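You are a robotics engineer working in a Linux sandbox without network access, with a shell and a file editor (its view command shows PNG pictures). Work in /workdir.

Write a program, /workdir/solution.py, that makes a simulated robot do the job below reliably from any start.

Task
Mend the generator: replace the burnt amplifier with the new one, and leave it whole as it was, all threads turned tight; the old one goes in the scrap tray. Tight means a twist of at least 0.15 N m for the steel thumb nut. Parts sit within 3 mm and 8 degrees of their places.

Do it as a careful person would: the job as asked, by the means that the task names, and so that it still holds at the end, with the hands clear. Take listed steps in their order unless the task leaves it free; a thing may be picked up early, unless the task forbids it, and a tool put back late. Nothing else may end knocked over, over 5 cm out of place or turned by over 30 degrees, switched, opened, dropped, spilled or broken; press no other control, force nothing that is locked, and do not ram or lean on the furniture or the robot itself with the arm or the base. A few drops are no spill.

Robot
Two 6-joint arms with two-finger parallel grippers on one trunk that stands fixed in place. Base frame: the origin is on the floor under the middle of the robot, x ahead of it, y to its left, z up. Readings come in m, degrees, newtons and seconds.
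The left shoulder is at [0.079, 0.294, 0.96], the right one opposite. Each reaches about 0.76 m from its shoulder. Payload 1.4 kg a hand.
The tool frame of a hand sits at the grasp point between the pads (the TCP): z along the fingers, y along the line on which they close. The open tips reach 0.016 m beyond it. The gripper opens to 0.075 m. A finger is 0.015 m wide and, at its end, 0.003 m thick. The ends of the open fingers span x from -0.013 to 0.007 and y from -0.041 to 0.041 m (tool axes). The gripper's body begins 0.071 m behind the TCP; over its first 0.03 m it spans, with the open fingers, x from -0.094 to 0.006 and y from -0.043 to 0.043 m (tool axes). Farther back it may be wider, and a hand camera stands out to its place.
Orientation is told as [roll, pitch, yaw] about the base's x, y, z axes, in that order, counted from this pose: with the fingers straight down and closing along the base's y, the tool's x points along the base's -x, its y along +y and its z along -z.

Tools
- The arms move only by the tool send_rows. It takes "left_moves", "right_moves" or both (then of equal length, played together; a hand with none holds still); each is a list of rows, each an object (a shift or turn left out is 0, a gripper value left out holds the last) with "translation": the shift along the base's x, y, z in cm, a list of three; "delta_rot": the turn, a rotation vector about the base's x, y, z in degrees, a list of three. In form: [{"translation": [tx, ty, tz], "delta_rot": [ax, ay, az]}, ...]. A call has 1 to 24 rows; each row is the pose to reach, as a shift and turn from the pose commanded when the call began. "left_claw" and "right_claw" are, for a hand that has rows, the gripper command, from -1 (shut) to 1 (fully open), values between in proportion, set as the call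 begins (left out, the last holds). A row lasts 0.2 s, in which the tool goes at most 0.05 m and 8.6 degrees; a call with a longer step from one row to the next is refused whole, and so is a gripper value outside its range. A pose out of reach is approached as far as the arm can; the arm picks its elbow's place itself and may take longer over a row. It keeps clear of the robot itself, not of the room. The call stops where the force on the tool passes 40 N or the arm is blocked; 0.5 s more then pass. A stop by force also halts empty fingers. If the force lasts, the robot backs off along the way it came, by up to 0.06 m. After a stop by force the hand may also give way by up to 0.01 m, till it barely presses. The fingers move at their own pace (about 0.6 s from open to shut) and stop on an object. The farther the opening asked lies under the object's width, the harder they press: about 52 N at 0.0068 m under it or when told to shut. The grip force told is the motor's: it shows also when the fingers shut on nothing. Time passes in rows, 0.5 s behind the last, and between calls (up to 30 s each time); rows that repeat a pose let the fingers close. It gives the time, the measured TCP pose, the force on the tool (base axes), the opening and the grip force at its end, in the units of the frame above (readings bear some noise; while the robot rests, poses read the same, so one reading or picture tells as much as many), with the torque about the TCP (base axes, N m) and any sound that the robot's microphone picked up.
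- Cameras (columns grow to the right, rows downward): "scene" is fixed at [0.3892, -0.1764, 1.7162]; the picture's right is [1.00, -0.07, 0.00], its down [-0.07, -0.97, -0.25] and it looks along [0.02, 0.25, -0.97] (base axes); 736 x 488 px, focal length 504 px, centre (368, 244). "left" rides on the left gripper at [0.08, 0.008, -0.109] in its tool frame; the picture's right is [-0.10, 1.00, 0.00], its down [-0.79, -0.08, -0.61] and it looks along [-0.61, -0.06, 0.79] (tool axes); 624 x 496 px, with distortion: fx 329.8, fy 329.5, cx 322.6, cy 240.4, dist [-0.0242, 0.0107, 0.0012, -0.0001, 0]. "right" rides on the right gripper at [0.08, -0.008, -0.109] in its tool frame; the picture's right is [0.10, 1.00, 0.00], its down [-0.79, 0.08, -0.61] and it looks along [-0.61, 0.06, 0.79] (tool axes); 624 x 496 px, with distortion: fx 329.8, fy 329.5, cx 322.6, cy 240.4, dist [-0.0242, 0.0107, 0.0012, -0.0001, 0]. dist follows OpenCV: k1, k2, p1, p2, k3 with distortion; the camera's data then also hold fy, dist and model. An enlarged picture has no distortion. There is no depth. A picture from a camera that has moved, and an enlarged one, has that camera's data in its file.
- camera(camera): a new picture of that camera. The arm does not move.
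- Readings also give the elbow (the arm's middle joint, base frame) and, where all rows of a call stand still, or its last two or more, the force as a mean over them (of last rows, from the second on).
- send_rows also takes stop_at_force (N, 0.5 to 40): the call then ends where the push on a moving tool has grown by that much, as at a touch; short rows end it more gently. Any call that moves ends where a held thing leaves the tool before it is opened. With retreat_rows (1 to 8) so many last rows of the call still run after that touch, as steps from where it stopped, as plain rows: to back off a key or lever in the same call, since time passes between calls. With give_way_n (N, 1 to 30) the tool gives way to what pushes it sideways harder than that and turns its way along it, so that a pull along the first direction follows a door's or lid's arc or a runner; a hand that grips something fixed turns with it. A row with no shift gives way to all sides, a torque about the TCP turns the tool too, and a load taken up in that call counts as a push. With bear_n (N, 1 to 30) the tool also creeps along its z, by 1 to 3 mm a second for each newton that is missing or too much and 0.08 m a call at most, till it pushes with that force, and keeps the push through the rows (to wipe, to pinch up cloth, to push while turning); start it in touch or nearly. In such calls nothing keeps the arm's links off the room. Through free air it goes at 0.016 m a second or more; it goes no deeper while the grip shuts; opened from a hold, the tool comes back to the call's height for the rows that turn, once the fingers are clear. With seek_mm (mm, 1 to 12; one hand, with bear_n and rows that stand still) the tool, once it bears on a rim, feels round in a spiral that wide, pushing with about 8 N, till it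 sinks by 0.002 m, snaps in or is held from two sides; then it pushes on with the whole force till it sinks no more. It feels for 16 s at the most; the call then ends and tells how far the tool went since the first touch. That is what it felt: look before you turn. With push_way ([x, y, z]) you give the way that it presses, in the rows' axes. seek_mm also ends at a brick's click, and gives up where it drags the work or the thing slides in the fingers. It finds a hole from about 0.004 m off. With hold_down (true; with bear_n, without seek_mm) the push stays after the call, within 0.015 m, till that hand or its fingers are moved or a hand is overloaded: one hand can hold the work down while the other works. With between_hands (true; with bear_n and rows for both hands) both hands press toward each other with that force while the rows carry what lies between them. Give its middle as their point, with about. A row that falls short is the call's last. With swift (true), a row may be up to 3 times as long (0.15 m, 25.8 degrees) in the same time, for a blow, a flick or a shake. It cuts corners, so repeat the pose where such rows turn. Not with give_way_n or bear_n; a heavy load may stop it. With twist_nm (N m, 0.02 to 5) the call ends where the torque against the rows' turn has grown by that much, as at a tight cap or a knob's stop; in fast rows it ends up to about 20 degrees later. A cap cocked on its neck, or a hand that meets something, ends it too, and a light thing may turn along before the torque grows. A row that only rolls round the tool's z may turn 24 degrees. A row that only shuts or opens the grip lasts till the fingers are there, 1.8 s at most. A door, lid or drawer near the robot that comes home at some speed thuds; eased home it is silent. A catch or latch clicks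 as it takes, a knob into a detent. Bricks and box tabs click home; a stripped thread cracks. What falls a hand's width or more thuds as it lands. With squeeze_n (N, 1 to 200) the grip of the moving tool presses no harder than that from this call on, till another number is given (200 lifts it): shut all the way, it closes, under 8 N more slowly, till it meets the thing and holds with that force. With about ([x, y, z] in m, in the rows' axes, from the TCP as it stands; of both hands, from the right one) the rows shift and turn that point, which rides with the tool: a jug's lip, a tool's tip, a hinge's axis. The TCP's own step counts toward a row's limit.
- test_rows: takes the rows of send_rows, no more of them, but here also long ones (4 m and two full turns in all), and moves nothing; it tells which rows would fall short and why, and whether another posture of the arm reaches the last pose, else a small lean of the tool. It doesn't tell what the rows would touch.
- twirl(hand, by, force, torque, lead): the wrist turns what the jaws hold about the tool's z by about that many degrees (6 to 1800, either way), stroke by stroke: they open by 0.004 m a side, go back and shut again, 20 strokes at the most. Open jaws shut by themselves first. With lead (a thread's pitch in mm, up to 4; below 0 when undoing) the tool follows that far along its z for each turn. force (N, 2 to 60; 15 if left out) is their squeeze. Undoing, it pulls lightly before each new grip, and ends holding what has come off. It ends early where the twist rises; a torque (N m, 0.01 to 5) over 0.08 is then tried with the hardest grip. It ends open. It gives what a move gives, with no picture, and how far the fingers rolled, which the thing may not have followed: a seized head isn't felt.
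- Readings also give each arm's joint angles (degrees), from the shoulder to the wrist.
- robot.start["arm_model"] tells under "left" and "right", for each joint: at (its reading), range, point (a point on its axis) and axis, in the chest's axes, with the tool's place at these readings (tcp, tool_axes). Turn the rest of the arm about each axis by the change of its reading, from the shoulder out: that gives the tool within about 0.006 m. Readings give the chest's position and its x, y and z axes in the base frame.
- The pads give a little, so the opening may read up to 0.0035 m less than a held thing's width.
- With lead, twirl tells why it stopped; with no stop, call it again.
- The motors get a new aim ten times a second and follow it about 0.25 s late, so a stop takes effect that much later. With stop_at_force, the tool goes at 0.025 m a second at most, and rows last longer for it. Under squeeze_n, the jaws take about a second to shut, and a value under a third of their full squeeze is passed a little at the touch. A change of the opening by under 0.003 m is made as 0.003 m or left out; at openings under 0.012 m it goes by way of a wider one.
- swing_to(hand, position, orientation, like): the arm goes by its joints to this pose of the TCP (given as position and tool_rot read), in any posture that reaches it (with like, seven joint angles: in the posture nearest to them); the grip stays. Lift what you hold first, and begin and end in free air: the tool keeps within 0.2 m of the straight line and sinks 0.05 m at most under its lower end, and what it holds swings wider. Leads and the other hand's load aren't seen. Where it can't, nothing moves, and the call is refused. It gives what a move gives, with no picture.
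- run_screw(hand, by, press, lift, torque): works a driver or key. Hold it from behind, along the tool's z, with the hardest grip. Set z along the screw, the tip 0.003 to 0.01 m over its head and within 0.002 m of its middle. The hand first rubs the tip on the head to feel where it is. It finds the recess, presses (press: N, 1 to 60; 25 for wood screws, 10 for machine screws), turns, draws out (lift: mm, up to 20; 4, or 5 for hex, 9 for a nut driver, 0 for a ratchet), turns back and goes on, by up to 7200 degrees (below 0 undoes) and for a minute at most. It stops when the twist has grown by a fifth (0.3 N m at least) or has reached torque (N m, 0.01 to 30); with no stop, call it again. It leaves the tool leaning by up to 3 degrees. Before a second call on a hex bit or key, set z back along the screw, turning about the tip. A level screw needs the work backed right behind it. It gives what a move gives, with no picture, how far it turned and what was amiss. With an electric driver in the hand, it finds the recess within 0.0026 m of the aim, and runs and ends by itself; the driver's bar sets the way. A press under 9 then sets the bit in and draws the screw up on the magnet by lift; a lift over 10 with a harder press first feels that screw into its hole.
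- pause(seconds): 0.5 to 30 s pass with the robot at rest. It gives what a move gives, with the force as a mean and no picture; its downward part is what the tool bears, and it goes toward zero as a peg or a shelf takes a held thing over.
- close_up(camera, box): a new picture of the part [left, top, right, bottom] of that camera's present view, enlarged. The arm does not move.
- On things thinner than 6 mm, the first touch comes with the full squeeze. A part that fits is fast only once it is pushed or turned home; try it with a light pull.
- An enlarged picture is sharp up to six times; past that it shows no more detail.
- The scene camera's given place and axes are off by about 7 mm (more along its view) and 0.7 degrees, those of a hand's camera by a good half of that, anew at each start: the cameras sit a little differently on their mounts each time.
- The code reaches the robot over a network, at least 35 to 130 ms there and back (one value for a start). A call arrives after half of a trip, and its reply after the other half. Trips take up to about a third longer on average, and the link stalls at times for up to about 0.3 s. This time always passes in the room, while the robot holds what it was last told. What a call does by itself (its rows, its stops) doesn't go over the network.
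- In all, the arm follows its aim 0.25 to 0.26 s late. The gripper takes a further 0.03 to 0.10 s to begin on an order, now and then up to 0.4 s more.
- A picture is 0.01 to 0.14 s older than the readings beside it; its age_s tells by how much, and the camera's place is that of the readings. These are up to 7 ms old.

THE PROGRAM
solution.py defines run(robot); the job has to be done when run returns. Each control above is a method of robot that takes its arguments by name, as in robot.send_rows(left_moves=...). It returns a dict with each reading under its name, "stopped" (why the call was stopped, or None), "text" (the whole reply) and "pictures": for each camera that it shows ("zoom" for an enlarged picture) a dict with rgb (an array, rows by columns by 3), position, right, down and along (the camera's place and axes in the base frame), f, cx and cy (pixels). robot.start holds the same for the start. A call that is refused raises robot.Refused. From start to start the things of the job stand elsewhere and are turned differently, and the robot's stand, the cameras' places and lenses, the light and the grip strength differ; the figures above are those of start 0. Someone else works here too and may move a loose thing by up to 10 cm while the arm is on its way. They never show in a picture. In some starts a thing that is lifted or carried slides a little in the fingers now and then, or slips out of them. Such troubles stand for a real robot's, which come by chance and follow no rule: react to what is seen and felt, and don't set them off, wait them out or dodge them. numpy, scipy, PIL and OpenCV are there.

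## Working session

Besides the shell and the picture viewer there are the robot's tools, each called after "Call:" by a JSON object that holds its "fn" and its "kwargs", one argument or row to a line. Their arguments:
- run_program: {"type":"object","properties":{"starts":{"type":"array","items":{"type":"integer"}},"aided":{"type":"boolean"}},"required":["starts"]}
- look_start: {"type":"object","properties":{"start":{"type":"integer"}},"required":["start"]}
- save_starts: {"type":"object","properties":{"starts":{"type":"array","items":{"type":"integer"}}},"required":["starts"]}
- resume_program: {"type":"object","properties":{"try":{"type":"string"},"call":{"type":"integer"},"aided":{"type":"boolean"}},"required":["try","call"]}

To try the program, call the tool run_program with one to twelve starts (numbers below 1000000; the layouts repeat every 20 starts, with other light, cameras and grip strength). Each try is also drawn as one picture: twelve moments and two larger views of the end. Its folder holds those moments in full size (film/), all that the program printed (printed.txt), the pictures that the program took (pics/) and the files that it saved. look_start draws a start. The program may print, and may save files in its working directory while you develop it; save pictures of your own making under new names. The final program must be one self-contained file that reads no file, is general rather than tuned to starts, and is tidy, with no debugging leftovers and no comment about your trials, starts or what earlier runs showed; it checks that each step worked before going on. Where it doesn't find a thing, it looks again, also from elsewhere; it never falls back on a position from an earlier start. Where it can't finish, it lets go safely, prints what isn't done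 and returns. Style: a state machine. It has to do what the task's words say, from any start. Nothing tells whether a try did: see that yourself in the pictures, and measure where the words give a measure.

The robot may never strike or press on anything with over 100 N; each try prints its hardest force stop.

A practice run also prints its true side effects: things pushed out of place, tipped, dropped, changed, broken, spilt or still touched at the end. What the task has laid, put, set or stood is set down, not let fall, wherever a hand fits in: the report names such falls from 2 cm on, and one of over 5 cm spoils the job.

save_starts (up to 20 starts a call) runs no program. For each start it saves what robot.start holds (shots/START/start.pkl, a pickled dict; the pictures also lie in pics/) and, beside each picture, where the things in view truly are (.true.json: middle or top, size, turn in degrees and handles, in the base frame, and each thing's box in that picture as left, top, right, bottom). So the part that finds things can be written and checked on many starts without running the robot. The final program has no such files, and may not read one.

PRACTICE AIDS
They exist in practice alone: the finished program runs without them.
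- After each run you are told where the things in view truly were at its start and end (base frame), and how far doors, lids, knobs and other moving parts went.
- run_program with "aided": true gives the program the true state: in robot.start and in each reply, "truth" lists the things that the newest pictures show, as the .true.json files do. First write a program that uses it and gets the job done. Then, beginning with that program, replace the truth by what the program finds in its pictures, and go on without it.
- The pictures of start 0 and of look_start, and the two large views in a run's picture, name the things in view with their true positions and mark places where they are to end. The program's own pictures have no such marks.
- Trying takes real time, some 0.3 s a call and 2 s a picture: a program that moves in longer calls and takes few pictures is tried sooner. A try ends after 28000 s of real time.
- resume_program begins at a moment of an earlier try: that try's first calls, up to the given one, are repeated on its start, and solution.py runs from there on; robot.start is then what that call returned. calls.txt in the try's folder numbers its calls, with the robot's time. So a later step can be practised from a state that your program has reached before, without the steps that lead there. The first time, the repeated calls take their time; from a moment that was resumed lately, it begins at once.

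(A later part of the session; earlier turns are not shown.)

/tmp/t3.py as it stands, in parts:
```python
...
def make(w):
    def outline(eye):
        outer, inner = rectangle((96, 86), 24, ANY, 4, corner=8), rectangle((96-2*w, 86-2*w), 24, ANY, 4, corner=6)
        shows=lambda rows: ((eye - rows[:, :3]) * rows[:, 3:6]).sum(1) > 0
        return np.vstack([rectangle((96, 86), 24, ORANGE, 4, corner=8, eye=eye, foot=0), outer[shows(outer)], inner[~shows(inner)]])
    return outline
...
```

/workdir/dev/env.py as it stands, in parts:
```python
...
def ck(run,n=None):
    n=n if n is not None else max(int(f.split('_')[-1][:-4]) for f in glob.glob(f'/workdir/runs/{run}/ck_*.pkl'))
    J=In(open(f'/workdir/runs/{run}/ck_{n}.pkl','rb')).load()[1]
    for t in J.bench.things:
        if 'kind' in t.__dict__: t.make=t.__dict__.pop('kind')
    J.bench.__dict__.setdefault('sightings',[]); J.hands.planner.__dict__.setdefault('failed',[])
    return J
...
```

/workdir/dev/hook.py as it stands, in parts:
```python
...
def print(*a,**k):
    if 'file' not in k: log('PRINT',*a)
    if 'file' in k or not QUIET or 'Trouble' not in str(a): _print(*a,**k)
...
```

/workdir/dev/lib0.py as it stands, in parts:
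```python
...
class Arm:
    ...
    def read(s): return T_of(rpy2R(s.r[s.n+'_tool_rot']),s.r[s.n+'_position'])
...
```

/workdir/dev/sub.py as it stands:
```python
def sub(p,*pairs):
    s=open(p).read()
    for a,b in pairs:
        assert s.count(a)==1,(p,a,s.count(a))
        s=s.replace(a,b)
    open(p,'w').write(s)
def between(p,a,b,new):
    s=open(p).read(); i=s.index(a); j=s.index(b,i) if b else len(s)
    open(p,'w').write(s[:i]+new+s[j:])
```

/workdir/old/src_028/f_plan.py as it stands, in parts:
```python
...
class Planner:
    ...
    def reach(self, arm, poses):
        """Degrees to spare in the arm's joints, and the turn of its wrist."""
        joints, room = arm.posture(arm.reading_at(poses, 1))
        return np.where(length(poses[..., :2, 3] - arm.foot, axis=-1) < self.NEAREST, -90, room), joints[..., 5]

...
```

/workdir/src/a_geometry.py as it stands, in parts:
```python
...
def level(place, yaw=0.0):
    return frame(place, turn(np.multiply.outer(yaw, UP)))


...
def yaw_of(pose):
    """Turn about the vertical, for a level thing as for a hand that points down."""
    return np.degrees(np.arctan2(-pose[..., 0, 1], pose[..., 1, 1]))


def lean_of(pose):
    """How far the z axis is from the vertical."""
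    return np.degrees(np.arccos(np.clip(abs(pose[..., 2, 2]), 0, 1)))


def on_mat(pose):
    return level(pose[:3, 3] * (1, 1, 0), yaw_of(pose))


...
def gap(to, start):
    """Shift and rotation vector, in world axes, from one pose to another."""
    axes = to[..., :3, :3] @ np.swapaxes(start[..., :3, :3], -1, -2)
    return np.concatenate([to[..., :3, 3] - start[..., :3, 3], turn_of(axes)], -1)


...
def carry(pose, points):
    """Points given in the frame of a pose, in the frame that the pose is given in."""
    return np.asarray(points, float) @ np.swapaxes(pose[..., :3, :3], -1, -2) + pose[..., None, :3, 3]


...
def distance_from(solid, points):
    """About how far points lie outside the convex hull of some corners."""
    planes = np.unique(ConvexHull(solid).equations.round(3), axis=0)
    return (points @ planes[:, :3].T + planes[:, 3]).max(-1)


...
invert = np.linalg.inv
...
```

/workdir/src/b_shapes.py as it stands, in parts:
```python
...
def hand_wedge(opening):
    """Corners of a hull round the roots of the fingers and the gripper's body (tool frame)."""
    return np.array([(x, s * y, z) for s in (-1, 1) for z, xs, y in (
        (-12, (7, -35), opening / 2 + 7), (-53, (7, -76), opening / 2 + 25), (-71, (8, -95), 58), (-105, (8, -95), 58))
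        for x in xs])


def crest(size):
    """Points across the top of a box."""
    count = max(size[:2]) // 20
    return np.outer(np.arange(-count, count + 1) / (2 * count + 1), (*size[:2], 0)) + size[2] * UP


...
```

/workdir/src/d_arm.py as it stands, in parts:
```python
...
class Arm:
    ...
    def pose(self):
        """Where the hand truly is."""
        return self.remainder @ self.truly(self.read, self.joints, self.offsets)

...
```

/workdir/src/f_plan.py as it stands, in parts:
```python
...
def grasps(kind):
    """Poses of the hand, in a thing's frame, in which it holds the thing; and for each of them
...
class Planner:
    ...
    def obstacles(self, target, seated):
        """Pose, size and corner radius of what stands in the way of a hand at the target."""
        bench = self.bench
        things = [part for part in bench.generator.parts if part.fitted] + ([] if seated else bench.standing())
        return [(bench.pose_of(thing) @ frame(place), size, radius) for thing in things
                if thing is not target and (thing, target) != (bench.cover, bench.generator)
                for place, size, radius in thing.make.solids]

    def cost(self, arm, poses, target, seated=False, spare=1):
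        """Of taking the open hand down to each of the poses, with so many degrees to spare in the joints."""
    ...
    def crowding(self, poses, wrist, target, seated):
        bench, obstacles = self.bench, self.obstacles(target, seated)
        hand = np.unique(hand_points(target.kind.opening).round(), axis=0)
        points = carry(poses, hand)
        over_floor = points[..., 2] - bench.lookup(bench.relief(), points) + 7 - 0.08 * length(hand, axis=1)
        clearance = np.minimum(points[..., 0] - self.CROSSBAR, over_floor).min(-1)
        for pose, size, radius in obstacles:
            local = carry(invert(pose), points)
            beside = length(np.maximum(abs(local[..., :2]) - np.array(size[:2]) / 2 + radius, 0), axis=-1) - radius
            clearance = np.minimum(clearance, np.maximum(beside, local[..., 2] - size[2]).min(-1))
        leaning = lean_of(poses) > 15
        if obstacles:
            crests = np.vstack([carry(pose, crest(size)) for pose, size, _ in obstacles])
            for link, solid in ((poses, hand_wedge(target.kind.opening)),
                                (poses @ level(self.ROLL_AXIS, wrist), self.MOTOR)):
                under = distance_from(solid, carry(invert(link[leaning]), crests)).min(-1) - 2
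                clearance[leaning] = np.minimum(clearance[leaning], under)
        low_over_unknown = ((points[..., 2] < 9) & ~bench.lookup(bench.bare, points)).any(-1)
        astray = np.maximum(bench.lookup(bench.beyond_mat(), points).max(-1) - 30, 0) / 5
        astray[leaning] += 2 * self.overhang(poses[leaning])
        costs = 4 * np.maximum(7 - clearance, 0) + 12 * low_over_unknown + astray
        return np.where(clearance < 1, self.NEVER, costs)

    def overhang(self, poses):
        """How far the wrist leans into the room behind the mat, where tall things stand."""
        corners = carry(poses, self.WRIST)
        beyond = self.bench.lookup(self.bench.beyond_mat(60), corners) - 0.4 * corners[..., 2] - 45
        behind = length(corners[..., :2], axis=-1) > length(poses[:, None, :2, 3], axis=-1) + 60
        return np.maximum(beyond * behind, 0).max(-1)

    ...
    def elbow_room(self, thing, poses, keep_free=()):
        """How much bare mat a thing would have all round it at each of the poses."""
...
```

View /workdir/runs/061_start1016/film.png

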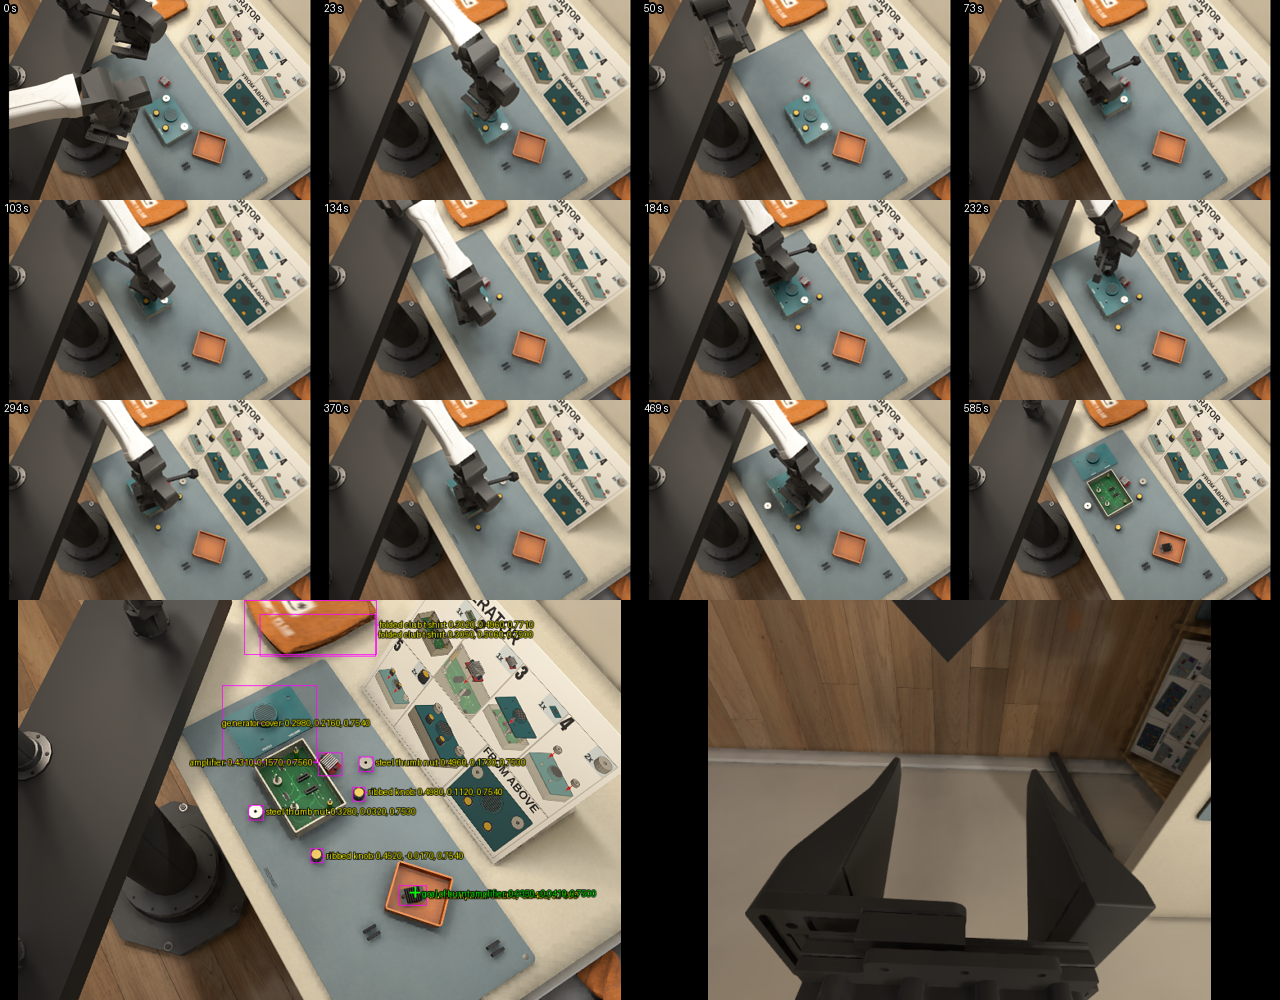

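```bash
cd /workdir && for r in 056_start156 055_start136 047_start116; do grep -A12 "===== FIT_AMPLIFIER" runs/$r/log.txt | grep "taking\|measure\|shut_on\|lay\|miss" | head -7 | cut -c1-150; grep "shift_generator G" runs/$r/log.txt | head -1; done; python3 - <<'EOF'
exec(open('dev/sub.py').read())
between('src/f_plan.py','        leaning = lean_of(poses) > 15','        low_over_unknown =','''        leaning = lean_of(poses) > 15
''')
sub('src/f_plan.py',
("        astray[leaning] += 2 * self.overhang(poses[leaning])\n",
 "        astray[leaning] += 2 * self.overhang(poses[leaning])\n        astray[leaning] += 5 * self.grazing(poses[leaning], wrist[leaning], target, obstacles)\n"),
('''    def overhang(self, poses):''','''    def grazing(self, poses, wrist, target, obstacles):
        """How much room a leaning hand and its wrist lack over the tops of the obstacles."""
        crests = np.vstack([(0, 0, 0), *(carry(pose, crest(size)) for pose, size, _ in obstacles)])
        links = (poses, hand_wedge(target.kind.opening)), (poses @ level(self.ROLL_AXIS, wrist), self.MOTOR)
        room = np.min([distance_from(solid, carry(invert(link), crests)).min(-1) for link, solid in links], 0)
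        return np.maximum(9 - room, 0)

    def overhang(self, poses):'''))
EOF
cat > dev/t2.py <<'EOF'
exec(open('/workdir/dev/env.py').read())
def graze(p,arm,T,t): 
    w=arm.reach(T[None])[1]*np.sign(arm.axes[5,2]); return p.grazing(T[None],w,t,p.obstacles(t,False))
for run,n in (('057_start167',551),('057_start161',266)):
    J=ck(run,n); b,p=J.bench,J.hands.planner
    arm=[a for a in b.arms if a.held][0]; t=arm.held
    T=on_mat(arm.pose@t.grip)@invert(t.grip); print(run,'graze',graze(p,arm,T,t),graze(p,arm,arm.pose,t),'cost',p.cost(arm,T[None],t))
for run,n in (('061_start1016',256),('061_start1012',239),('056_start148',236)):
    J=ck(run,n); b,p=J.bench,J.hands.planner; k=b.new
    print(run,gap(invert(b.generator.pose)@k.pose,np.eye(4)),p.elbow_room(k,k.pose))
    for kind in (k.make,k.make.attitudes[0].crosswise):
      k.attitude=kind; holds,app=grasps(k.kind)
      for arm in b.arms:
        c=p.cost(arm,k.pose@app,k); i=np.argsort(c.ravel())[:2]
        for j in i:
            T=(k.pose@app).reshape(-1,4,4)[j]
            if c.ravel()[j]<1000: print('  ',kind.width,arm.side,c.ravel()[j].round(),yaw_of(T).round(),lean_of(T).round(),graze(p,arm,T,k))
EOF
python3 dev/t2.py
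```

```text
#244   538s    taking: left yaw-0 lean0
#248   547s     measure: new amplifier True m=0.97 s=1.00 G[-18.3  78.2  -0.7   0.   -0.2  15.7] d[-0.6 -0.1 -0.7]
#248   547s    taking: left yaw-0 lean7
#250   551s    measure: new amplifier True m=0.98 s=1.00 G[-19.3  78.1   0.1   0.1  -0.   15.9] d[-0.7  0.6  0.8]
#252   555s    measure: new amplifier True m=0.98 s=1.00 G[-19.6  78.1  -0.2   0.1  -0.   16. ] d[-0.2  0.2 -0.3]
#253   556s    shut_on: hand[-19.3  79.7  30. ] y16 l7 F[-0.8  0.8  1. ] Mz-0.02 op22.9
#29     48s shift_generator G[-117  -15    0]y0l0
#245   552s    taking: left yaw-0 lean0
#249   562s     measure: new amplifier True m=0.95 s=1.00 G[-21.3 100.8  -1.1   0.1  -0.   15.7] d[-0.3  0.2 -1.1]
#249   562s    taking: left yaw-0 lean0
#251   566s    measure: new amplifier True m=0.98 s=1.00 G[-21.  100.4  -0.5   0.1  -0.   15.7] d[-0.  -0.6  0.6]
#253   570s    measure: new amplifier True m=0.99 s=1.00 G[-21.6 100.7  -1.    0.1   0.1  15.9] d[-0.3  0.6 -0.5]
#254   571s    shut_on: hand[-20.8 100.2  27.1] y16 l0 F[0.2 0.2 0.5] Mz-0.01 op22.8
#29     51s shift_generator G[-114  -37    0]y-0l0
#279   616s    taking: left yaw-0 lean7
#283   627s     measure: new amplifier True m=0.96 s=1.00 G[-14.6  78.4  -0.8  -0.1  -0.   13.5] d[-1.3  0.6 -0.8]
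#283   627s    taking: left yaw-0 lean7
#285   632s    measure: new amplifier True m=0.98 s=1.00 G[-15.3  78.8  -0.5   0.    0.1  13.8] d[-0.3  0.8  0.3]
#287   635s    measure: new amplifier True m=0.98 s=1.00 G[-15.3  78.5  -0.5   0.1  -0.1  13.8] d[-0.2 -0.2 -0. ]
#288   636s    shut_on: hand[-15.6  80.6  27.3] y14 l7 F[2.  0.  1.3] Mz-0.05 op23.7
#28     49s shift_generator G[-117  -18    0]y-0l0
057_start167 graze [34.2] [10.6] cost [242.6]
057_start161 graze [20.5] [13.3] cost [1000.]
061_start1016 [-17.3  73.7  -0.6   0.    0.   16.1] 0.0
   40 left 10.0 60.0 7.0 [0.]
   40 left 11.0 60.0 0.0 [1.1]
061_start1012 [152.9  43.7  -0.4   0.    0.  -11.4] 0.0
   23.5 left 23.0 -54.0 22.0 [0.]
   23.5 left 24.0 -56.0 21.0 [0.]
   40 left 22.0 -147.0 10.0 [0.]
   40 left 25.0 -146.0 21.0 [0.]
   40 right 28.0 34.0 28.0 [0.]
   40 right 30.0 30.0 29.0 [0.]
056_start148 [261.  -94.7   2.4   0.    0.   34.3] 0.0
   23.5 left 34.0 -17.0 31.0 [0.]
   23.5 left 35.0 -14.0 29.0 [0.]
   23.5 right 36.0 -14.0 29.0 [0.]
   23.5 right 38.0 -10.0 28.0 [0.]
   40 left 29.0 81.0 16.0 [0.]
   40 left 32.0 -95.0 25.0 [0.]
   40 right 30.0 78.0 16.0 [0.]
   40 right 31.0 78.0 16.0 [0.]
```

```bash
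cd /workdir && ls src dev && wc -l src/*.py && cat src/f_plan.py
```

```text
dev:
amps.py
anyview.py
base.py
c1.py
c2.py
c3.py
c4.py
c5.py
cal1.pkl
cal2.pkl
drops.py
e1.py
e10.py
e2.py
e3.py
e4.py
e5.py
e6.py
e7.py
e8.py
e9.py
env.py
f1.py
f2.py
f3.py
g1.py
g2.py
g3.py
g4.py
hook.py
inside.pkl
lay.py
leant.py
lg.sh
lib0.py
mk.sh
mont.py
pics.py
pm.py
r1.py
recs.py
sub.py
sv.py
t1.py
t2.py
t3.py
t4.py
t5.py
t_amp.py
t_amp2.py
t_first.py
t_plan.py
t_rec.py
t_scene.py
t_sus.py
t_tip.py
v1.py
vis.py
x1.py
x2.py
x3.py
x5.py
y1.py
y2.py
y3.py
y4.py
y5.py
z1.py
z2.py
z3.py
z4.py
z5.py
z6.py
z7.py

src:
a_geometry.py
b_shapes.py
c_vision.py
d_arm.py
e_bench.py
f_plan.py
g_hands.py
h_job.py
   134 src/a_geometry.py
   327 src/b_shapes.py
   189 src/c_vision.py
   262 src/d_arm.py
   400 src/e_bench.py
   209 src/f_plan.py
   369 src/g_hands.py
   159 src/h_job.py
  2049 total
# ---------------------------------------------------------------------------------- planning

def grasps(kind):
    """Poses of the hand, in a thing's frame, in which it holds the thing; and for each of them
    those from which it can shut on it, which may also lean a little sideways."""
    yaw, pitch = np.array(list(product(kind.yaws, range(-42, 43, 7))), float).T
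    roll = np.array((0, -7, 7, -14, 14) if len(kind.yaws) <= 4 else (0,), float)
    lift = lambda angle, half: np.outer(half * abs(np.sin(np.radians(angle))), UP)
    tips = hand_down(kind.hold - TIP * UP + lift(pitch, 6), yaw) @ frame(axes=turn(np.outer(pitch, (0, 1, 0))))
    slanting = frame(lift(roll, kind.width / 2)) @ tips[:, None] @ frame(axes=turn(np.outer(roll, (1, 0, 0))))
    return tips @ frame(-TIP * UP), slanting @ frame(-TIP * UP)


def tips_over(kind, holds):
    """Whether, from each hold, a hand that swings through the vertical turns a toppled thing towards standing."""
    return (holds[..., 0, 2] < -0.5) | (lean_of(holds) > 30) & (kind.tilt == 180)


class Planner:
    """Chooses arms, grasps and places by their cost; what cannot be done costs NEVER."""

    NEVER = 1000.0
    AWKWARD = 90.0              # too much where there is a choice of places
    RELAY = 45.0                # of laying a thing down on its way and taking it anew
    CROSSBAR = 135.0            # the robot's own beam overhangs the bench up to this x
    WRIST = box_corners((110, 90, 130)) + (-60, 0, -240)        # in the tool frame
    ROLL_AXIS = (-44, 0, 0)
    MOTOR = box_corners((96, 68, 70)) + (-48, 0, -200)          # from that axis, before the last joint

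    def __init__(self, bench):
        self.bench = bench
        self.failed = []        # poses of the hand in which it did not get to take or lay a thing

    def obstacles(self, target, seated):
        """Pose, size and corner radius of what stands in the way of a hand at the target."""
        bench = self.bench
        things = [part for part in bench.generator.parts if part.fitted] + ([] if seated else bench.standing())
        return [(bench.pose_of(thing) @ frame(place), size, radius) for thing in things
                if thing is not target and (thing, target) != (bench.cover, bench.generator)
                for place, size, radius in thing.make.solids]

    def cost(self, arm, poses, target, seated=False, spare=1):
        """Of taking the open hand down to each of the poses, with so many degrees to spare in the joints."""
        shape, poses = poses.shape[:-2], poses.reshape(-1, 4, 4)
        costs = np.full(len(poses), self.NEVER)
        near = np.flatnonzero(length(poses[:, :2, 3] - arm.foot, axis=1) < 523 - 3 * spare + 5 * lean_of(poses))
        if len(near):
            room, wrist = arm.reach(poses[near])
            near, room, wrist = near[room > spare], room[room > spare], wrist[room > spare]
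            in_vain = sum((length(miss[:, :2], axis=1) < 30) & (length(miss[:, 3:], axis=1) < 50)
                          for miss in (gap(poses[near], pose) for pose in self.failed))
            costs[near] = (lean_of(poses[near]) + 0.04 * abs(wrist) + np.maximum(8 - room, 0) + 50 * in_vain
                           + self.crowding(poses[near], wrist * np.sign(arm.axes[5, 2]), target, seated))
        return np.minimum(costs, self.NEVER).reshape(shape)

    def crowding(self, poses, wrist, target, seated):
        bench, obstacles = self.bench, self.obstacles(target, seated)
        hand = np.unique(hand_points(target.kind.opening).round(), axis=0)
        points = carry(poses, hand)
        over_floor = points[..., 2] - bench.lookup(bench.relief(), points) + 7 - 0.08 * length(hand, axis=1)
        clearance = np.minimum(points[..., 0] - self.CROSSBAR, over_floor).min(-1)
        for pose, size, radius in obstacles:
            local = carry(invert(pose), points)
            beside = length(np.maximum(abs(local[..., :2]) - np.array(size[:2]) / 2 + radius, 0), axis=-1) - radius
            clearance = np.minimum(clearance, np.maximum(beside, local[..., 2] - size[2]).min(-1))
        leaning = lean_of(poses) > 15
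        low_over_unknown = ((points[..., 2] < 9) & ~bench.lookup(bench.bare, points)).any(-1)
        astray = np.maximum(bench.lookup(bench.beyond_mat(), points).max(-1) - 30, 0) / 5
        astray[leaning] += 2 * self.overhang(poses[leaning])
        astray[leaning] += 5 * self.grazing(poses[leaning], wrist[leaning], target, obstacles)
        costs = 4 * np.maximum(7 - clearance, 0) + 12 * low_over_unknown + astray
        return np.where(clearance < 1, self.NEVER, costs)

    def grazing(self, poses, wrist, target, obstacles):
        """How much room a leaning hand and its wrist lack over the tops of the obstacles."""
        crests = np.vstack([(0, 0, 0), *(carry(pose, crest(size)) for pose, size, _ in obstacles)])
        links = (poses, hand_wedge(target.kind.opening)), (poses @ level(self.ROLL_AXIS, wrist), self.MOTOR)
        room = np.min([distance_from(solid, carry(invert(link), crests)).min(-1) for link, solid in links], 0)
        return np.maximum(9 - room, 0)

    def overhang(self, poses):
        """How far the wrist leans into the room behind the mat, where tall things stand."""
        corners = carry(poses, self.WRIST)
        beyond = self.bench.lookup(self.bench.beyond_mat(60), corners) - 0.4 * corners[..., 2] - 45
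        behind = length(corners[..., :2], axis=-1) > length(poses[:, None, :2, 3], axis=-1) + 60
        return np.maximum(beyond * behind, 0).max(-1)

    def setting(self, arm, thing, holds, goals, seated):
        """Cost of setting a thing at each of the goals (poses, penalties) with each hold."""
        costs = np.full((len(holds), len(goals[0])), self.NEVER)
        usable = lean_of(holds) < (6 if seated else 90)
        costs[usable] = self.cost(arm, goals[0] @ holds[usable, None], thing, seated) + goals[1]
        return costs

    def taking(self, thing, arms, onward=None):
        """The best arm and grasp for a thing; onward: for each arm, what each hold costs later."""
        holds, approaches = grasps(thing.kind)
        usable = lean_of(approaches) < (1 if thing.fitted else 90)
        costs = np.full((len(arms), *usable.shape), self.NEVER)
        poses = self.bench.pose_of(thing) @ approaches[usable]
        for cost, arm in zip(costs, arms):
            cost[usable] = self.cost(arm, poses, thing, thing.fitted)
            cost += 8 * (arm is not self.bench.working)
            if onward is not None:
                cost += onward[arm][:, None]
        if costs.min() >= self.NEVER:
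            raise Trouble(f"no hand can get at the {thing.name}")
        index, hold, slant = np.unravel_index(costs.argmin(), costs.shape)
        return arms[index], holds[hold], approaches[hold, slant]

    def elbow_room(self, thing, poses, keep_free=()):
        """How much bare mat a thing would have all round it at each of the poses."""
        bench = self.bench
        free = bench.bare.copy()
        for pose, size in [*keep_free, *((other.pose, other.kind.size) for other in bench.standing(but=thing))]:
            free &= ~bench.footprint(pose, size)
        points = (grid(5, 0.1) * thing.kind.size).reshape(-1, 3)
        return bench.lookup(bench.depth_in(free), carry(poses, points)).min(-1)

    def free_spots(self, thing, margin, yaws, keep_free=()):
        """Poses on the bare mat where a thing has that margin all round."""
        bench = self.bench
        every = np.s_[::2, ::2] if thing.kind.size[0] > 100 else np.s_[::4, ::4]
        places = bench.cells[every][bench.bare[every]]
        spots = level(places[:, None], yaw_of(bench.generator.pose) + np.array(yaws)).reshape(-1, 4, 4)
        return spots[self.elbow_room(thing, spots, keep_free) > margin]

    def parking(self, arm, thing, grasp, onward=()):
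        """Where to lay a thing that the arm holds in that grasp: close by, with room round it, and well
        inside the mat if it can roll. onward: ways to take it up again, each an arm, a hold and its later cost."""
        bench, keep_free = self.bench, [(thing.pose, thing.kind.size)] * bool(thing.kind.tilt)
        if thing is not bench.cover and bench.cover.fitted:
            with suppress(Trouble):
                keep_free.append((self.parking(arm, bench.cover, hand_down(COVER.hold)), np.add(COVER.size, 24)))
        least, ample = (5, 18) if thing is bench.cover else (9, 28)
        spots = self.free_spots(thing, least, range(0, 360, 30), keep_free)
        costs = self.cost(arm, spots @ grasp, thing, spare=4)
        spots, costs = spots[costs < self.AWKWARD], costs[costs < self.AWKWARD]
        if not len(spots):
            raise Trouble(f"there is no room for the {thing.name}")
        costs += sum(length(spots[:, :2, 3] - pose[:2, 3], axis=1) for pose in (bench.generator.pose, arm.pose)) / 20
        costs += 2 * np.maximum(ample - self.elbow_room(thing, spots, keep_free), 0)
        if not thing.make.period:
            costs += np.maximum(100 - bench.lookup(bench.depth_in(bench.beyond_mat() == 0), spots[:, :3, 3]), 0) / 4
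        if onward:
            costs += np.min([self.cost(taker, spots @ hold, thing, spare=4) + later
                             for taker, hold, later in onward], 0)
        return spots[costs.argmin()]

    def laying(self, arm, thing, grasp, onward=()):
        """Like parking; but where a leaning hand finds no room, it stands straighter and the thing on an edge."""
        for share in (0, 0.3, 0.6, 1):
            tipped = resting(frame(axes=turn(share * np.degrees(np.cross(grasp[:3, 2], -UP)))), thing.kind.size)
            with suppress(Trouble):
                return self.parking(arm, thing, tipped @ grasp, onward) @ tipped
        raise Trouble(f"there is no room for the {thing.name}")

    def tipping(self, arm, thing):
        """Where and how to lay a toppled thing: nearly a quarter turn nearer to standing if it is held
        so, and such that it can be taken for the next one."""
        kind, hold = thing.kind, invert(thing.grip)
        axis = np.cross(hold[:3, 2], -UP)
        for lean in (42, 35, 28, 21) if tips_over(kind, hold) else ():
            tipped = resting(frame(axes=turn(axis / length(axis) * (lean_of(hold) + lean))), kind.size)
            with suppress(Trouble):
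                return self.parking(arm, thing, tipped @ hold, [(arm, hold, 0)] * (kind.tilt == 180)) @ tipped
        holds = grasps(kind)[0]
        holds = holds[tips_over(kind, holds) & (lean_of(holds) > 40)][:4]
        return self.laying(arm, thing, hold, [(arm, each, 0) for each in holds])

    def seats(self, thing):
        """The poses in which a part is at home; a knob is best put back as it was turned."""
        yaws = np.arange(0, 360, thing.kind.period or 30)
        turned = np.minimum(yaws, 360 - yaws) if thing.kind is KNOB else 0 * yaws
        return self.bench.seat_of(thing) @ level((0, 0, 0), yaws), np.minimum(turned, 30)

    def tray_places(self):
        """Poses for the burnt amplifier on the floor of the tray, and what speaks against each."""
        offsets = [(0, 0), (-12, 0), (12, 0), (0, -9), (0, 9)]
        x, y, yaw, tilt = np.array([(*offset, yaw, tilt) for offset, yaw, tilt
                                    in product(offsets, range(0, 360, 30), (0, -11, 11, -22, 22))], float).T
        tipped = resting(frame(axes=turn(np.outer(tilt, (0, 1, 0)))), BURNT_AMPLIFIER.size)
        places = level(np.column_stack([x, y, 0 * x + TRAY_FLOOR]), yaw) @ tipped
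        return on_mat(self.bench.tray.pose) @ places, abs(tilt) / 2 + np.hypot(x, y) / 2

    def stroke_range(self, arm, place):
        """The widest sweep of the hand's yaw about a point."""
        yaws = arm.bearing(place) + np.arange(-130, 131, 2.0)
        barred = np.flatnonzero(np.r_[True, arm.reach(hand_down(place, yaws))[0] < 1, True])
        widest = np.diff(barred).argmax()
        if barred[widest + 1] - barred[widest] < 30:
            raise Trouble("a nut is out of reach")
        return yaws[barred[widest]], yaws[barred[widest + 1] - 2]

    def workplace(self, arm):
        """The nearest pose of the generator at which the arm can turn both nuts freely."""
        generator = self.bench.generator
        spots = np.concatenate([[generator.pose], self.free_spots(generator, 6, [0])])
        away = length(spots[:, :2, 3] - generator.pose[:2, 3], axis=1)
        ways = moved(generator.pose, np.multiply.outer((.25, .5, .75), gap(spots, generator.pose)))
        passable = (away == 0) | (away < 180) & (self.elbow_room(generator, ways).min(0) > 0)
        spots, away = spots[passable], away[passable]
        places = carry(spots, np.add(NUT_SEATS, NUT.hold))[:, :, None]
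        room = arm.reach(hand_down(places, arm.bearing(places) + (-70, 0, 70)))[0].min((1, 2))
        if room[0] > 8:
            return generator.pose
        return spots[np.argmin(away + 20 * np.maximum(16 - room, 0))]
```

```bash
cd /workdir && cat src/g_hands.py
```

```text
# ------------------------------------------------------------------------------------ skills

class Hands:
    """What the arms do with things. Each skill checks its outcome and raises Trouble if it failed."""

    TIGHT = 0.27                # N m
    WEIGHT = 13.0               # N, of the generator
    MOST_STROKES = 24
    SQUEEZE = 28                # N: the pads neither jolt a push fit loose nor turn the generator by a nut
    TRIALS = [(0, 0), (0, 0), (0, -1), (0, 1), (0, 0), (1, 0), (-1, 0), (0, 0)]     # aims, in units of the play
    SLIDE = 0.7                 # a part that the soft arm presses down slides outwards by about this

    def __init__(self, bench):
        self.bench, self.planner = bench, Planner(bench)

    # ---- taking and laying

    def approach(self, arm, thing, grasp):
        """Brings the open fingers round a thing, looking once more on the way and, if it stands, at the end."""
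        bench, likeness = self.bench, thing.kind.likeness if lean_of(grasp) < 12 else 0.25

        def look():
            if thing.fitted or thing is bench.generator:
                bench.sight(arm)
            elif bench.measure(partial(bench.view, arm), thing, thing.pose, 1 + 2 * thing.fallen) < likeness:
                raise Trouble(f"the {thing.name} has been moved")
            return bench.pose_of(thing) @ grasp

        arm.travel(raised(bench.pose_of(thing) @ grasp, 24), True, thing.kind.opening)
        goal = look()
        if length((goal - arm.pose)[:2, 3]) > 20:
            raise Trouble(f"the {thing.name} has been moved")
        if length((goal - arm.pose)[:2, 3]) > 3:
            arm.settle(raised(goal, 22), 2)
        arm.settle(goal, 1.5)
        if not thing.fallen:
            goal = look()
        miss = length((goal - arm.pose)[:3, 3])
        if miss > 6:
            raise Trouble(f"the fingers did not get round the {thing.name}")
        if miss > 2:
            arm.settle(goal, 1.5)

    def shut_on(self, arm, thing, hold, squeeze=200):
        grip = invert(hold)
        grip[::2, 3] = (invert(arm.pose) @ self.bench.pose_of(thing))[::2, 3]
        arm.grip(0, squeeze)
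        arm.held, thing.grip = thing, grip
        if not arm.holding:
            raise Trouble(f"the fingers missed the {thing.name}")

    def let_go(self, arm):
        thing, arm.held = arm.held, None
        thing.grip = None
        arm.grip(thing.kind.opening)

    def check_hold(self, arm):
        if not arm.holding:
            raise Trouble(f"the {arm.held.name} slipped out of the fingers")

    def take(self, thing, onward=None):
        """Picks a thing up, or pulls it out of its seat; gives the arm that holds it."""
        arm = self.planner.taking(thing, self.bench.arms, onward)[0]
        self.bench.employ(arm)
        if not thing.fitted and not thing.fallen:
            self.bench.inspect(arm, thing)
        _, hold, grasp = self.planner.taking(thing, [arm], onward)
        self.planner.failed.append(self.bench.pose_of(thing) @ grasp)
        self.approach(arm, thing, grasp)
        self.shut_on(arm, thing, hold, self.SQUEEZE if thing.fitted and thing.kind.snaps else 200)
        self.planner.failed.clear()
        if thing.fitted:
            self.pull_out(arm)
        return arm

    def pull_out(self, arm):
        thing, start = arm.held, arm.pose
        if thing.kind.snaps:
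            arm.go(start, 45, -11)          # in one tug: a push fit that creeps out snaps home for good
            arm.ease(start, 5, -13)
        if arm.pose[2, 3] < start[2, 3] + thing.kind.entry + 5:
            arm.ease(raised(start, thing.kind.entry + 10), 3, -1)
        self.check_hold(arm)
        if arm.pose[2, 3] < start[2, 3] + thing.kind.entry:
            raise Trouble(f"the {thing.name} does not come off")
        thing.fitted, thing.rise = False, 0.0
        arm.grip(0)

    def lay(self, arm, place):
        """Sets the held thing down gently."""
        thing = arm.held
        arm.travel(raised(place, 14 + 14 * (thing is self.bench.burnt)) @ invert(thing.grip))
        self.check_hold(arm)
        self.bench.regard(arm)
        goal = place @ invert(thing.grip)
        arm.ease(goal, 4, 2)
        self.check_hold(arm)
        if arm.pose[2, 3] > goal[2, 3] + 7 + lean_of(goal) / 8:
            self.planner.failed.append(goal)
            raise Trouble(f"something is in the way of the {thing.name}")
        thing.pose = on_mat(arm.pose @ thing.grip)
        self.let_go(arm)
        arm.go(raised(goal, 30), 15)

    def clear_place(self, arm, thing, grasp, onward=()):
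        """A place on the mat for a thing, checked from above: something may have been put there meanwhile."""
        for _ in range(3):
            place = self.planner.laying(arm, thing, grasp, onward)
            arm.travel(aloft(place @ grasp))
            if self.bench.vacant(arm, place, thing.kind.size):
                break
        return place

    def park(self, arm, onward=()):
        self.lay(arm, self.clear_place(arm, arm.held, invert(arm.held.grip), onward))

    def fetch(self, thing, goals, seated):
        """Gets a thing into a hand that can set it at one of the goals, if need be by way of the
        mat; gives the arm and that goal."""
        planner, holds = self.planner, grasps(thing.kind)[0]
        onward = {arm: planner.setting(arm, thing, holds, goals, seated).min(1) for arm in self.bench.arms}
        ways = [(arm, holds[k], costs[k]) for arm, costs in onward.items()
                for k in costs.argsort()[:5] if costs[k] < planner.NEVER]
        if not ways:
            raise Trouble(f"no hand reaches the place for the {thing.name}")
        for by_relay in min(cost for *_, cost in ways) + planner.RELAY * np.array([1, 3, 9]):
            capped = {arm: np.minimum(costs, by_relay) for arm, costs in onward.items()}
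            if thing is self.bench.cover:
                self.rehearse(thing, capped)
            arm = self.take(thing, capped)
            costs = planner.setting(arm, thing, invert(thing.grip)[None], goals, seated)[0]
            if costs.min() < by_relay + 10:
                return arm, goals[0][costs.argmin()]
            self.park(arm, ways)
        raise Trouble(f"the {thing.name} cannot be held as needed")

    # ---- fitting

    def rehearse(self, thing, onward):
        """Looks at the generator from where the hand will be when the part that it holds hides it."""
        arm, hold, _ = self.planner.taking(thing, self.bench.arms, onward)
        pose = raised(self.bench.seat_of(thing), thing.kind.entry + 5) @ hold
        if arm.reach(pose)[0] > 1:
            self.bench.employ(arm)
            arm.travel(pose, True, thing.kind.opening)
            self.bench.sight(arm)

    def insert(self, thing):
        """Fetches a part and slides it onto its studs or into its sockets; gives the arm, which still holds it."""
        bench, kind, into_generator = self.bench, thing.kind, invert(self.bench.generator.pose)
        arm, seat = self.fetch(thing, self.planner.seats(thing), seated=True)
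        seat = into_generator @ seat

        def hand_at(height, offset=(0, 0)):
            return bench.generator.pose @ frame((*offset, height)) @ seat @ invert(thing.grip)

        def part_at(hand):
            return (invert(bench.generator.pose) @ hand @ thing.grip)[:3, 3] - thing.seat

        def look():
            if thing is not bench.cover:
                bench.sight(arm)

        def line_up(aim, dip):
            """Hovers where the dip takes the part to the aim; gives where it will land."""
            for _ in range(4):
                arm.ease(moved(hand_at(kind.entry, aim), 3.5 * dip / dip[2]))
                look()
                now, later = part_at(arm.pose), part_at(moved(arm.pose, dip))
                landing = (now + (now[2] - kind.entry) / (now[2] - later[2]) * (later - now))[:2]
                if length(landing - aim) < 0.7 * kind.play and 0.5 < now[2] - kind.entry < 7:
                    break
            return landing

        arm.travel(hand_at(kind.entry + 10), calm=True)
        outwards = arm.bearing(arm.pose[:3, 3]) - yaw_of(bench.generator.pose)
        slide = self.SLIDE * turn(outwards * UP)[:2, 0]
        for trial, spot in enumerate(kind.play * np.array(self.TRIALS)):
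            self.check_hold(arm)
            look()
            bench.regard(arm)
            dip = arm.shoulder_stroke()
            landing = line_up(spot - slide, dip)
            arm.heard.clear()
            arm.send(moved(arm.command, np.outer((.5, 1, 1.5, 1.5, 2, 2.5, 2.5), dip)))
            arm.ease(hand_at(kind.entry - kind.lead - 3, spot), 2, min(kind.push, 5))
            self.check_hold(arm)
            look()
            place = part_at(arm.pose)
            sunk = kind.entry - place[2] + 0.1 * trial > kind.lead
            if sunk and length(place[:2]) < 4 and self.push_home(arm, hand_at(kind.rest)):
                return arm
            slide += np.clip(place[:2] - landing - slide, -2, 2) / 2
            arm.ease(hand_at(kind.entry + 8), 4, -1)
        raise Trouble(f"the {thing.name} does not go in")

    def push_home(self, arm, goal):
        """Pushes the held part down, a push fit harder and harder; tells whether it went home."""
        thing = arm.held
        thing.fitted, thing.rise = True, thing.kind.rest
        for more in (0, 6, 12):
            arm.ease(goal, 4, thing.kind.push + more)
            self.check_hold(arm)
            if "snap" in arm.heard or not thing.kind.snaps:
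                break
        else:
            thing.fitted = False
        arm.ease(arm.pose, 8, 0)
        return thing.fitted

    def leave(self, arm):
        """Lets go of a part in the generator and sees that it is at home."""
        thing = arm.held
        self.let_go(arm)
        arm.go(raised(arm.pose, 30), 15)
        self.bench.sight(arm)
        offset = self.bench.offset_of(arm, thing)
        if offset is None or length(offset[:3]) > 2:
            raise Trouble(f"the {thing.name} is not at home")

    def fit_part(self, thing):
        self.leave(self.insert(thing))

    # ---- the nuts

    def over(self, nut, yaw):
        return hand_down(carry(self.bench.pose_of(nut), [NUT.hold])[0] + UP, yaw)

    def regrip(self, arm, nut, yaw, squeeze):
        """Opens, turns the hand back to the start of a stroke, and shuts on the nut again."""
        arm.held = nut.grip = None
        start = self.over(nut, yaw)
        by = (arm.posture(start)[0][5] - arm.joints[5]) * np.sign(arm.axes[5, 2])
        rows = list(arm.aim(arm.rolling(raised(self.over(nut, yaw - by), 5), by, 22)))
        arm.send([arm.command] * 3 + rows + arm.ending(arm.aim(start), True), NUT.opening, swift=True, squeeze_n=200)
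        self.bench.sight(arm)
        if length((self.over(nut, yaw) - arm.pose)[:3, 3]) > 2.2:
            arm.settle(self.over(nut, yaw), 1.8)
        self.shut_on(arm, nut, hand_down(NUT.hold), squeeze)

    def stroke(self, arm, nut, by, step, force, **stop):
        """Turns a nut by the wrist, bearing on it with a force; tells whether the twist ended that."""
        wrist = arm.joints[5]
        poses = arm.rolling(self.over(nut, yaw_of(arm.pose)), by, step, by / 360 * THREAD_PITCH)
        stopped = arm.send(list(arm.aim(poses[[*range(len(poses)), -1]], force)), swift=True, **stop)
        self.check_hold(arm)
        turned = np.sign(by) * abs(arm.joints[5] - wrist)
        nut.rise = float(np.clip(nut.rise + turned / 360 * THREAD_PITCH, 0, THREAD_LENGTH))
        return stopped

    def come_to(self, nut, side):
        """Takes hold of a nut at one end of the wrist's sweep; gives the arm and both ends."""
        bench = self.bench
        arm = bench.nearest_arm(bench.generator.pose)
        bench.employ(arm)
        ends = self.planner.stroke_range(arm, self.over(nut, 0)[:3, 3])
        self.approach(arm, nut, invert(bench.pose_of(nut)) @ self.over(nut, ends[side]))
        self.shut_on(arm, nut, hand_down(NUT.hold), self.SQUEEZE)
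        return arm, *ends

    def unscrew(self, nut):
        """Turns a nut off its stud; near the end of the thread, a light pull after each stroke tells if it is free."""
        arm, low, high = self.come_to(nut, 0)
        for _ in range(self.MOST_STROKES):
            if nut.rise < THREAD_LENGTH - 1:
                self.stroke(arm, nut, high - low, 22, 0)
            else:
                self.stroke(arm, nut, high - low, 18, 0, twist_nm=0.15)
                if arm.ease(raised(arm.pose, 6), 3, -3)[2] < 1:
                    self.pull_out(arm)
                    return arm
            self.regrip(arm, nut, low, self.SQUEEZE)
        raise Trouble(f"the {nut.name} does not come off")

    def screw_down(self, nut):
        """Turns a nut that sits on its stud until it is tight."""
        arm, low, high = self.come_to(nut, 1)
        for _ in range(self.MOST_STROKES):
            if nut.rise > 1.5:
                self.stroke(arm, nut, low - high, 22, 4 * (nut.rise > THREAD_LENGTH - 1))
            elif self.stroke(arm, nut, low - high, 18, 1, twist_nm=0.1):
                nut.rise = 0.0
                self.regrip(arm, nut, (low + high) / 2 + 45, 200)
                if self.stroke(arm, nut, -90, 3, 1, twist_nm=self.TIGHT) and self.resists(arm, nut):
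                    return self.leave(arm)
            self.regrip(arm, nut, high, self.SQUEEZE)
        raise Trouble(f"the {nut.name} does not get tight")

    def resists(self, arm, nut):
        """Whether a nut stands a twist well above the least that counts as tight."""
        return self.stroke(arm, nut, -12, 2, 1, twist_nm=0.75 * self.TIGHT)

    # ---- the generator as a whole

    def shift_generator(self, goal):
        """Skims the closed generator over the mat by its speaker; what it falls short by is added to the next aim."""
        bench, generator, aim = self.bench, self.bench.generator, goal
        for within in (8, 8, 12, 16, 20):
            miss = gap(goal, generator.pose)
            if length(miss[:2]) < within and abs(miss[5]) < within / 2:
                return
            arm, hold, grasp = self.planner.taking(generator, [bench.nearest_arm(generator.pose)])
            bench.employ(arm)
            self.approach(arm, generator, grasp)
            self.shut_on(arm, generator, hold)
            if generator.home is None:
                generator.home = generator.pose
            arm.ease(raised(arm.pose, 8), 4, -self.WEIGHT)
            end = aim @ invert(generator.grip)
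            end = frame(arm.ease(raised(end, 8), 6, -self.WEIGHT) * (1, 1, 0)) @ end
            arm.ease(raised(end, -4), 3, -self.WEIGHT)
            arm.ease(arm.pose, 4, 0)
            self.check_hold(arm)
            self.release_generator(arm)
            aim = moved(aim, np.clip(gap(goal, generator.pose), -10, 10))
        raise Trouble("the generator does not get to its place")

    def release_generator(self, arm):
        generator = self.bench.generator
        generator.pose = on_mat(arm.pose @ generator.grip)
        self.let_go(arm)
        arm.go(raised(arm.pose, 40), 15)
        self.bench.sight(arm, disturbed=True)

    # ---- after trouble

    def free(self, arm):
        """Empties a hand, and notes where a thing that slipped out of it has to be looked for."""
        bench, thing = self.bench, arm.held
        if thing is bench.generator:
            self.release_generator(arm)
        elif arm.holding and not thing.fitted:
            self.park(arm)
        else:
            slipped = not arm.holding
            thing.pose = on_mat(arm.pose @ thing.grip)
            thing.fallen = not thing.fitted
            self.let_go(arm)
            if slipped and thing.fitted and thing is not bench.cover:
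                arm.go(raised(arm.pose, 30), 15)
                bench.sight(arm)
                thing.fitted = bench.offset_of(arm, thing) is not None
                thing.fallen = not thing.fitted

    def rescue(self, thing):
        """Finds a thing that fell and stands it in a clear place, by quarter turns if it has toppled."""
        bench, planner = self.bench, self.planner
        for round_ in range(7):
            bench.seek(thing)
            upright = not thing.kind.tilt and lean_of(thing.pose) < 20 and thing.pose[2, 3] < 7
            clear = round_ > 0 or planner.elbow_room(thing, thing.pose) > 12
            if upright and clear or thing is bench.burnt and bench.in_tray(thing):
                thing.pose, thing.fallen, thing.attitude = on_mat(thing.pose), False, None
                return
            try:
                planner.taking(thing, bench.arms)
            except Trouble:
                thing.attitude = thing.kind.crosswise or thing.kind
            if thing.kind.tilt:
                holds = grasps(thing.kind)[0]
                onward = np.where(tips_over(thing.kind, holds), 2 * (42 - lean_of(holds)), 3 * planner.RELAY)
                arm = self.take(thing, dict.fromkeys(bench.arms, onward))
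                self.lay(arm, planner.tipping(arm, thing))
            else:
                self.park(self.take(thing))
            bench.sightings.clear()
        raise Trouble(f"the {thing.name} does not stand up")
```

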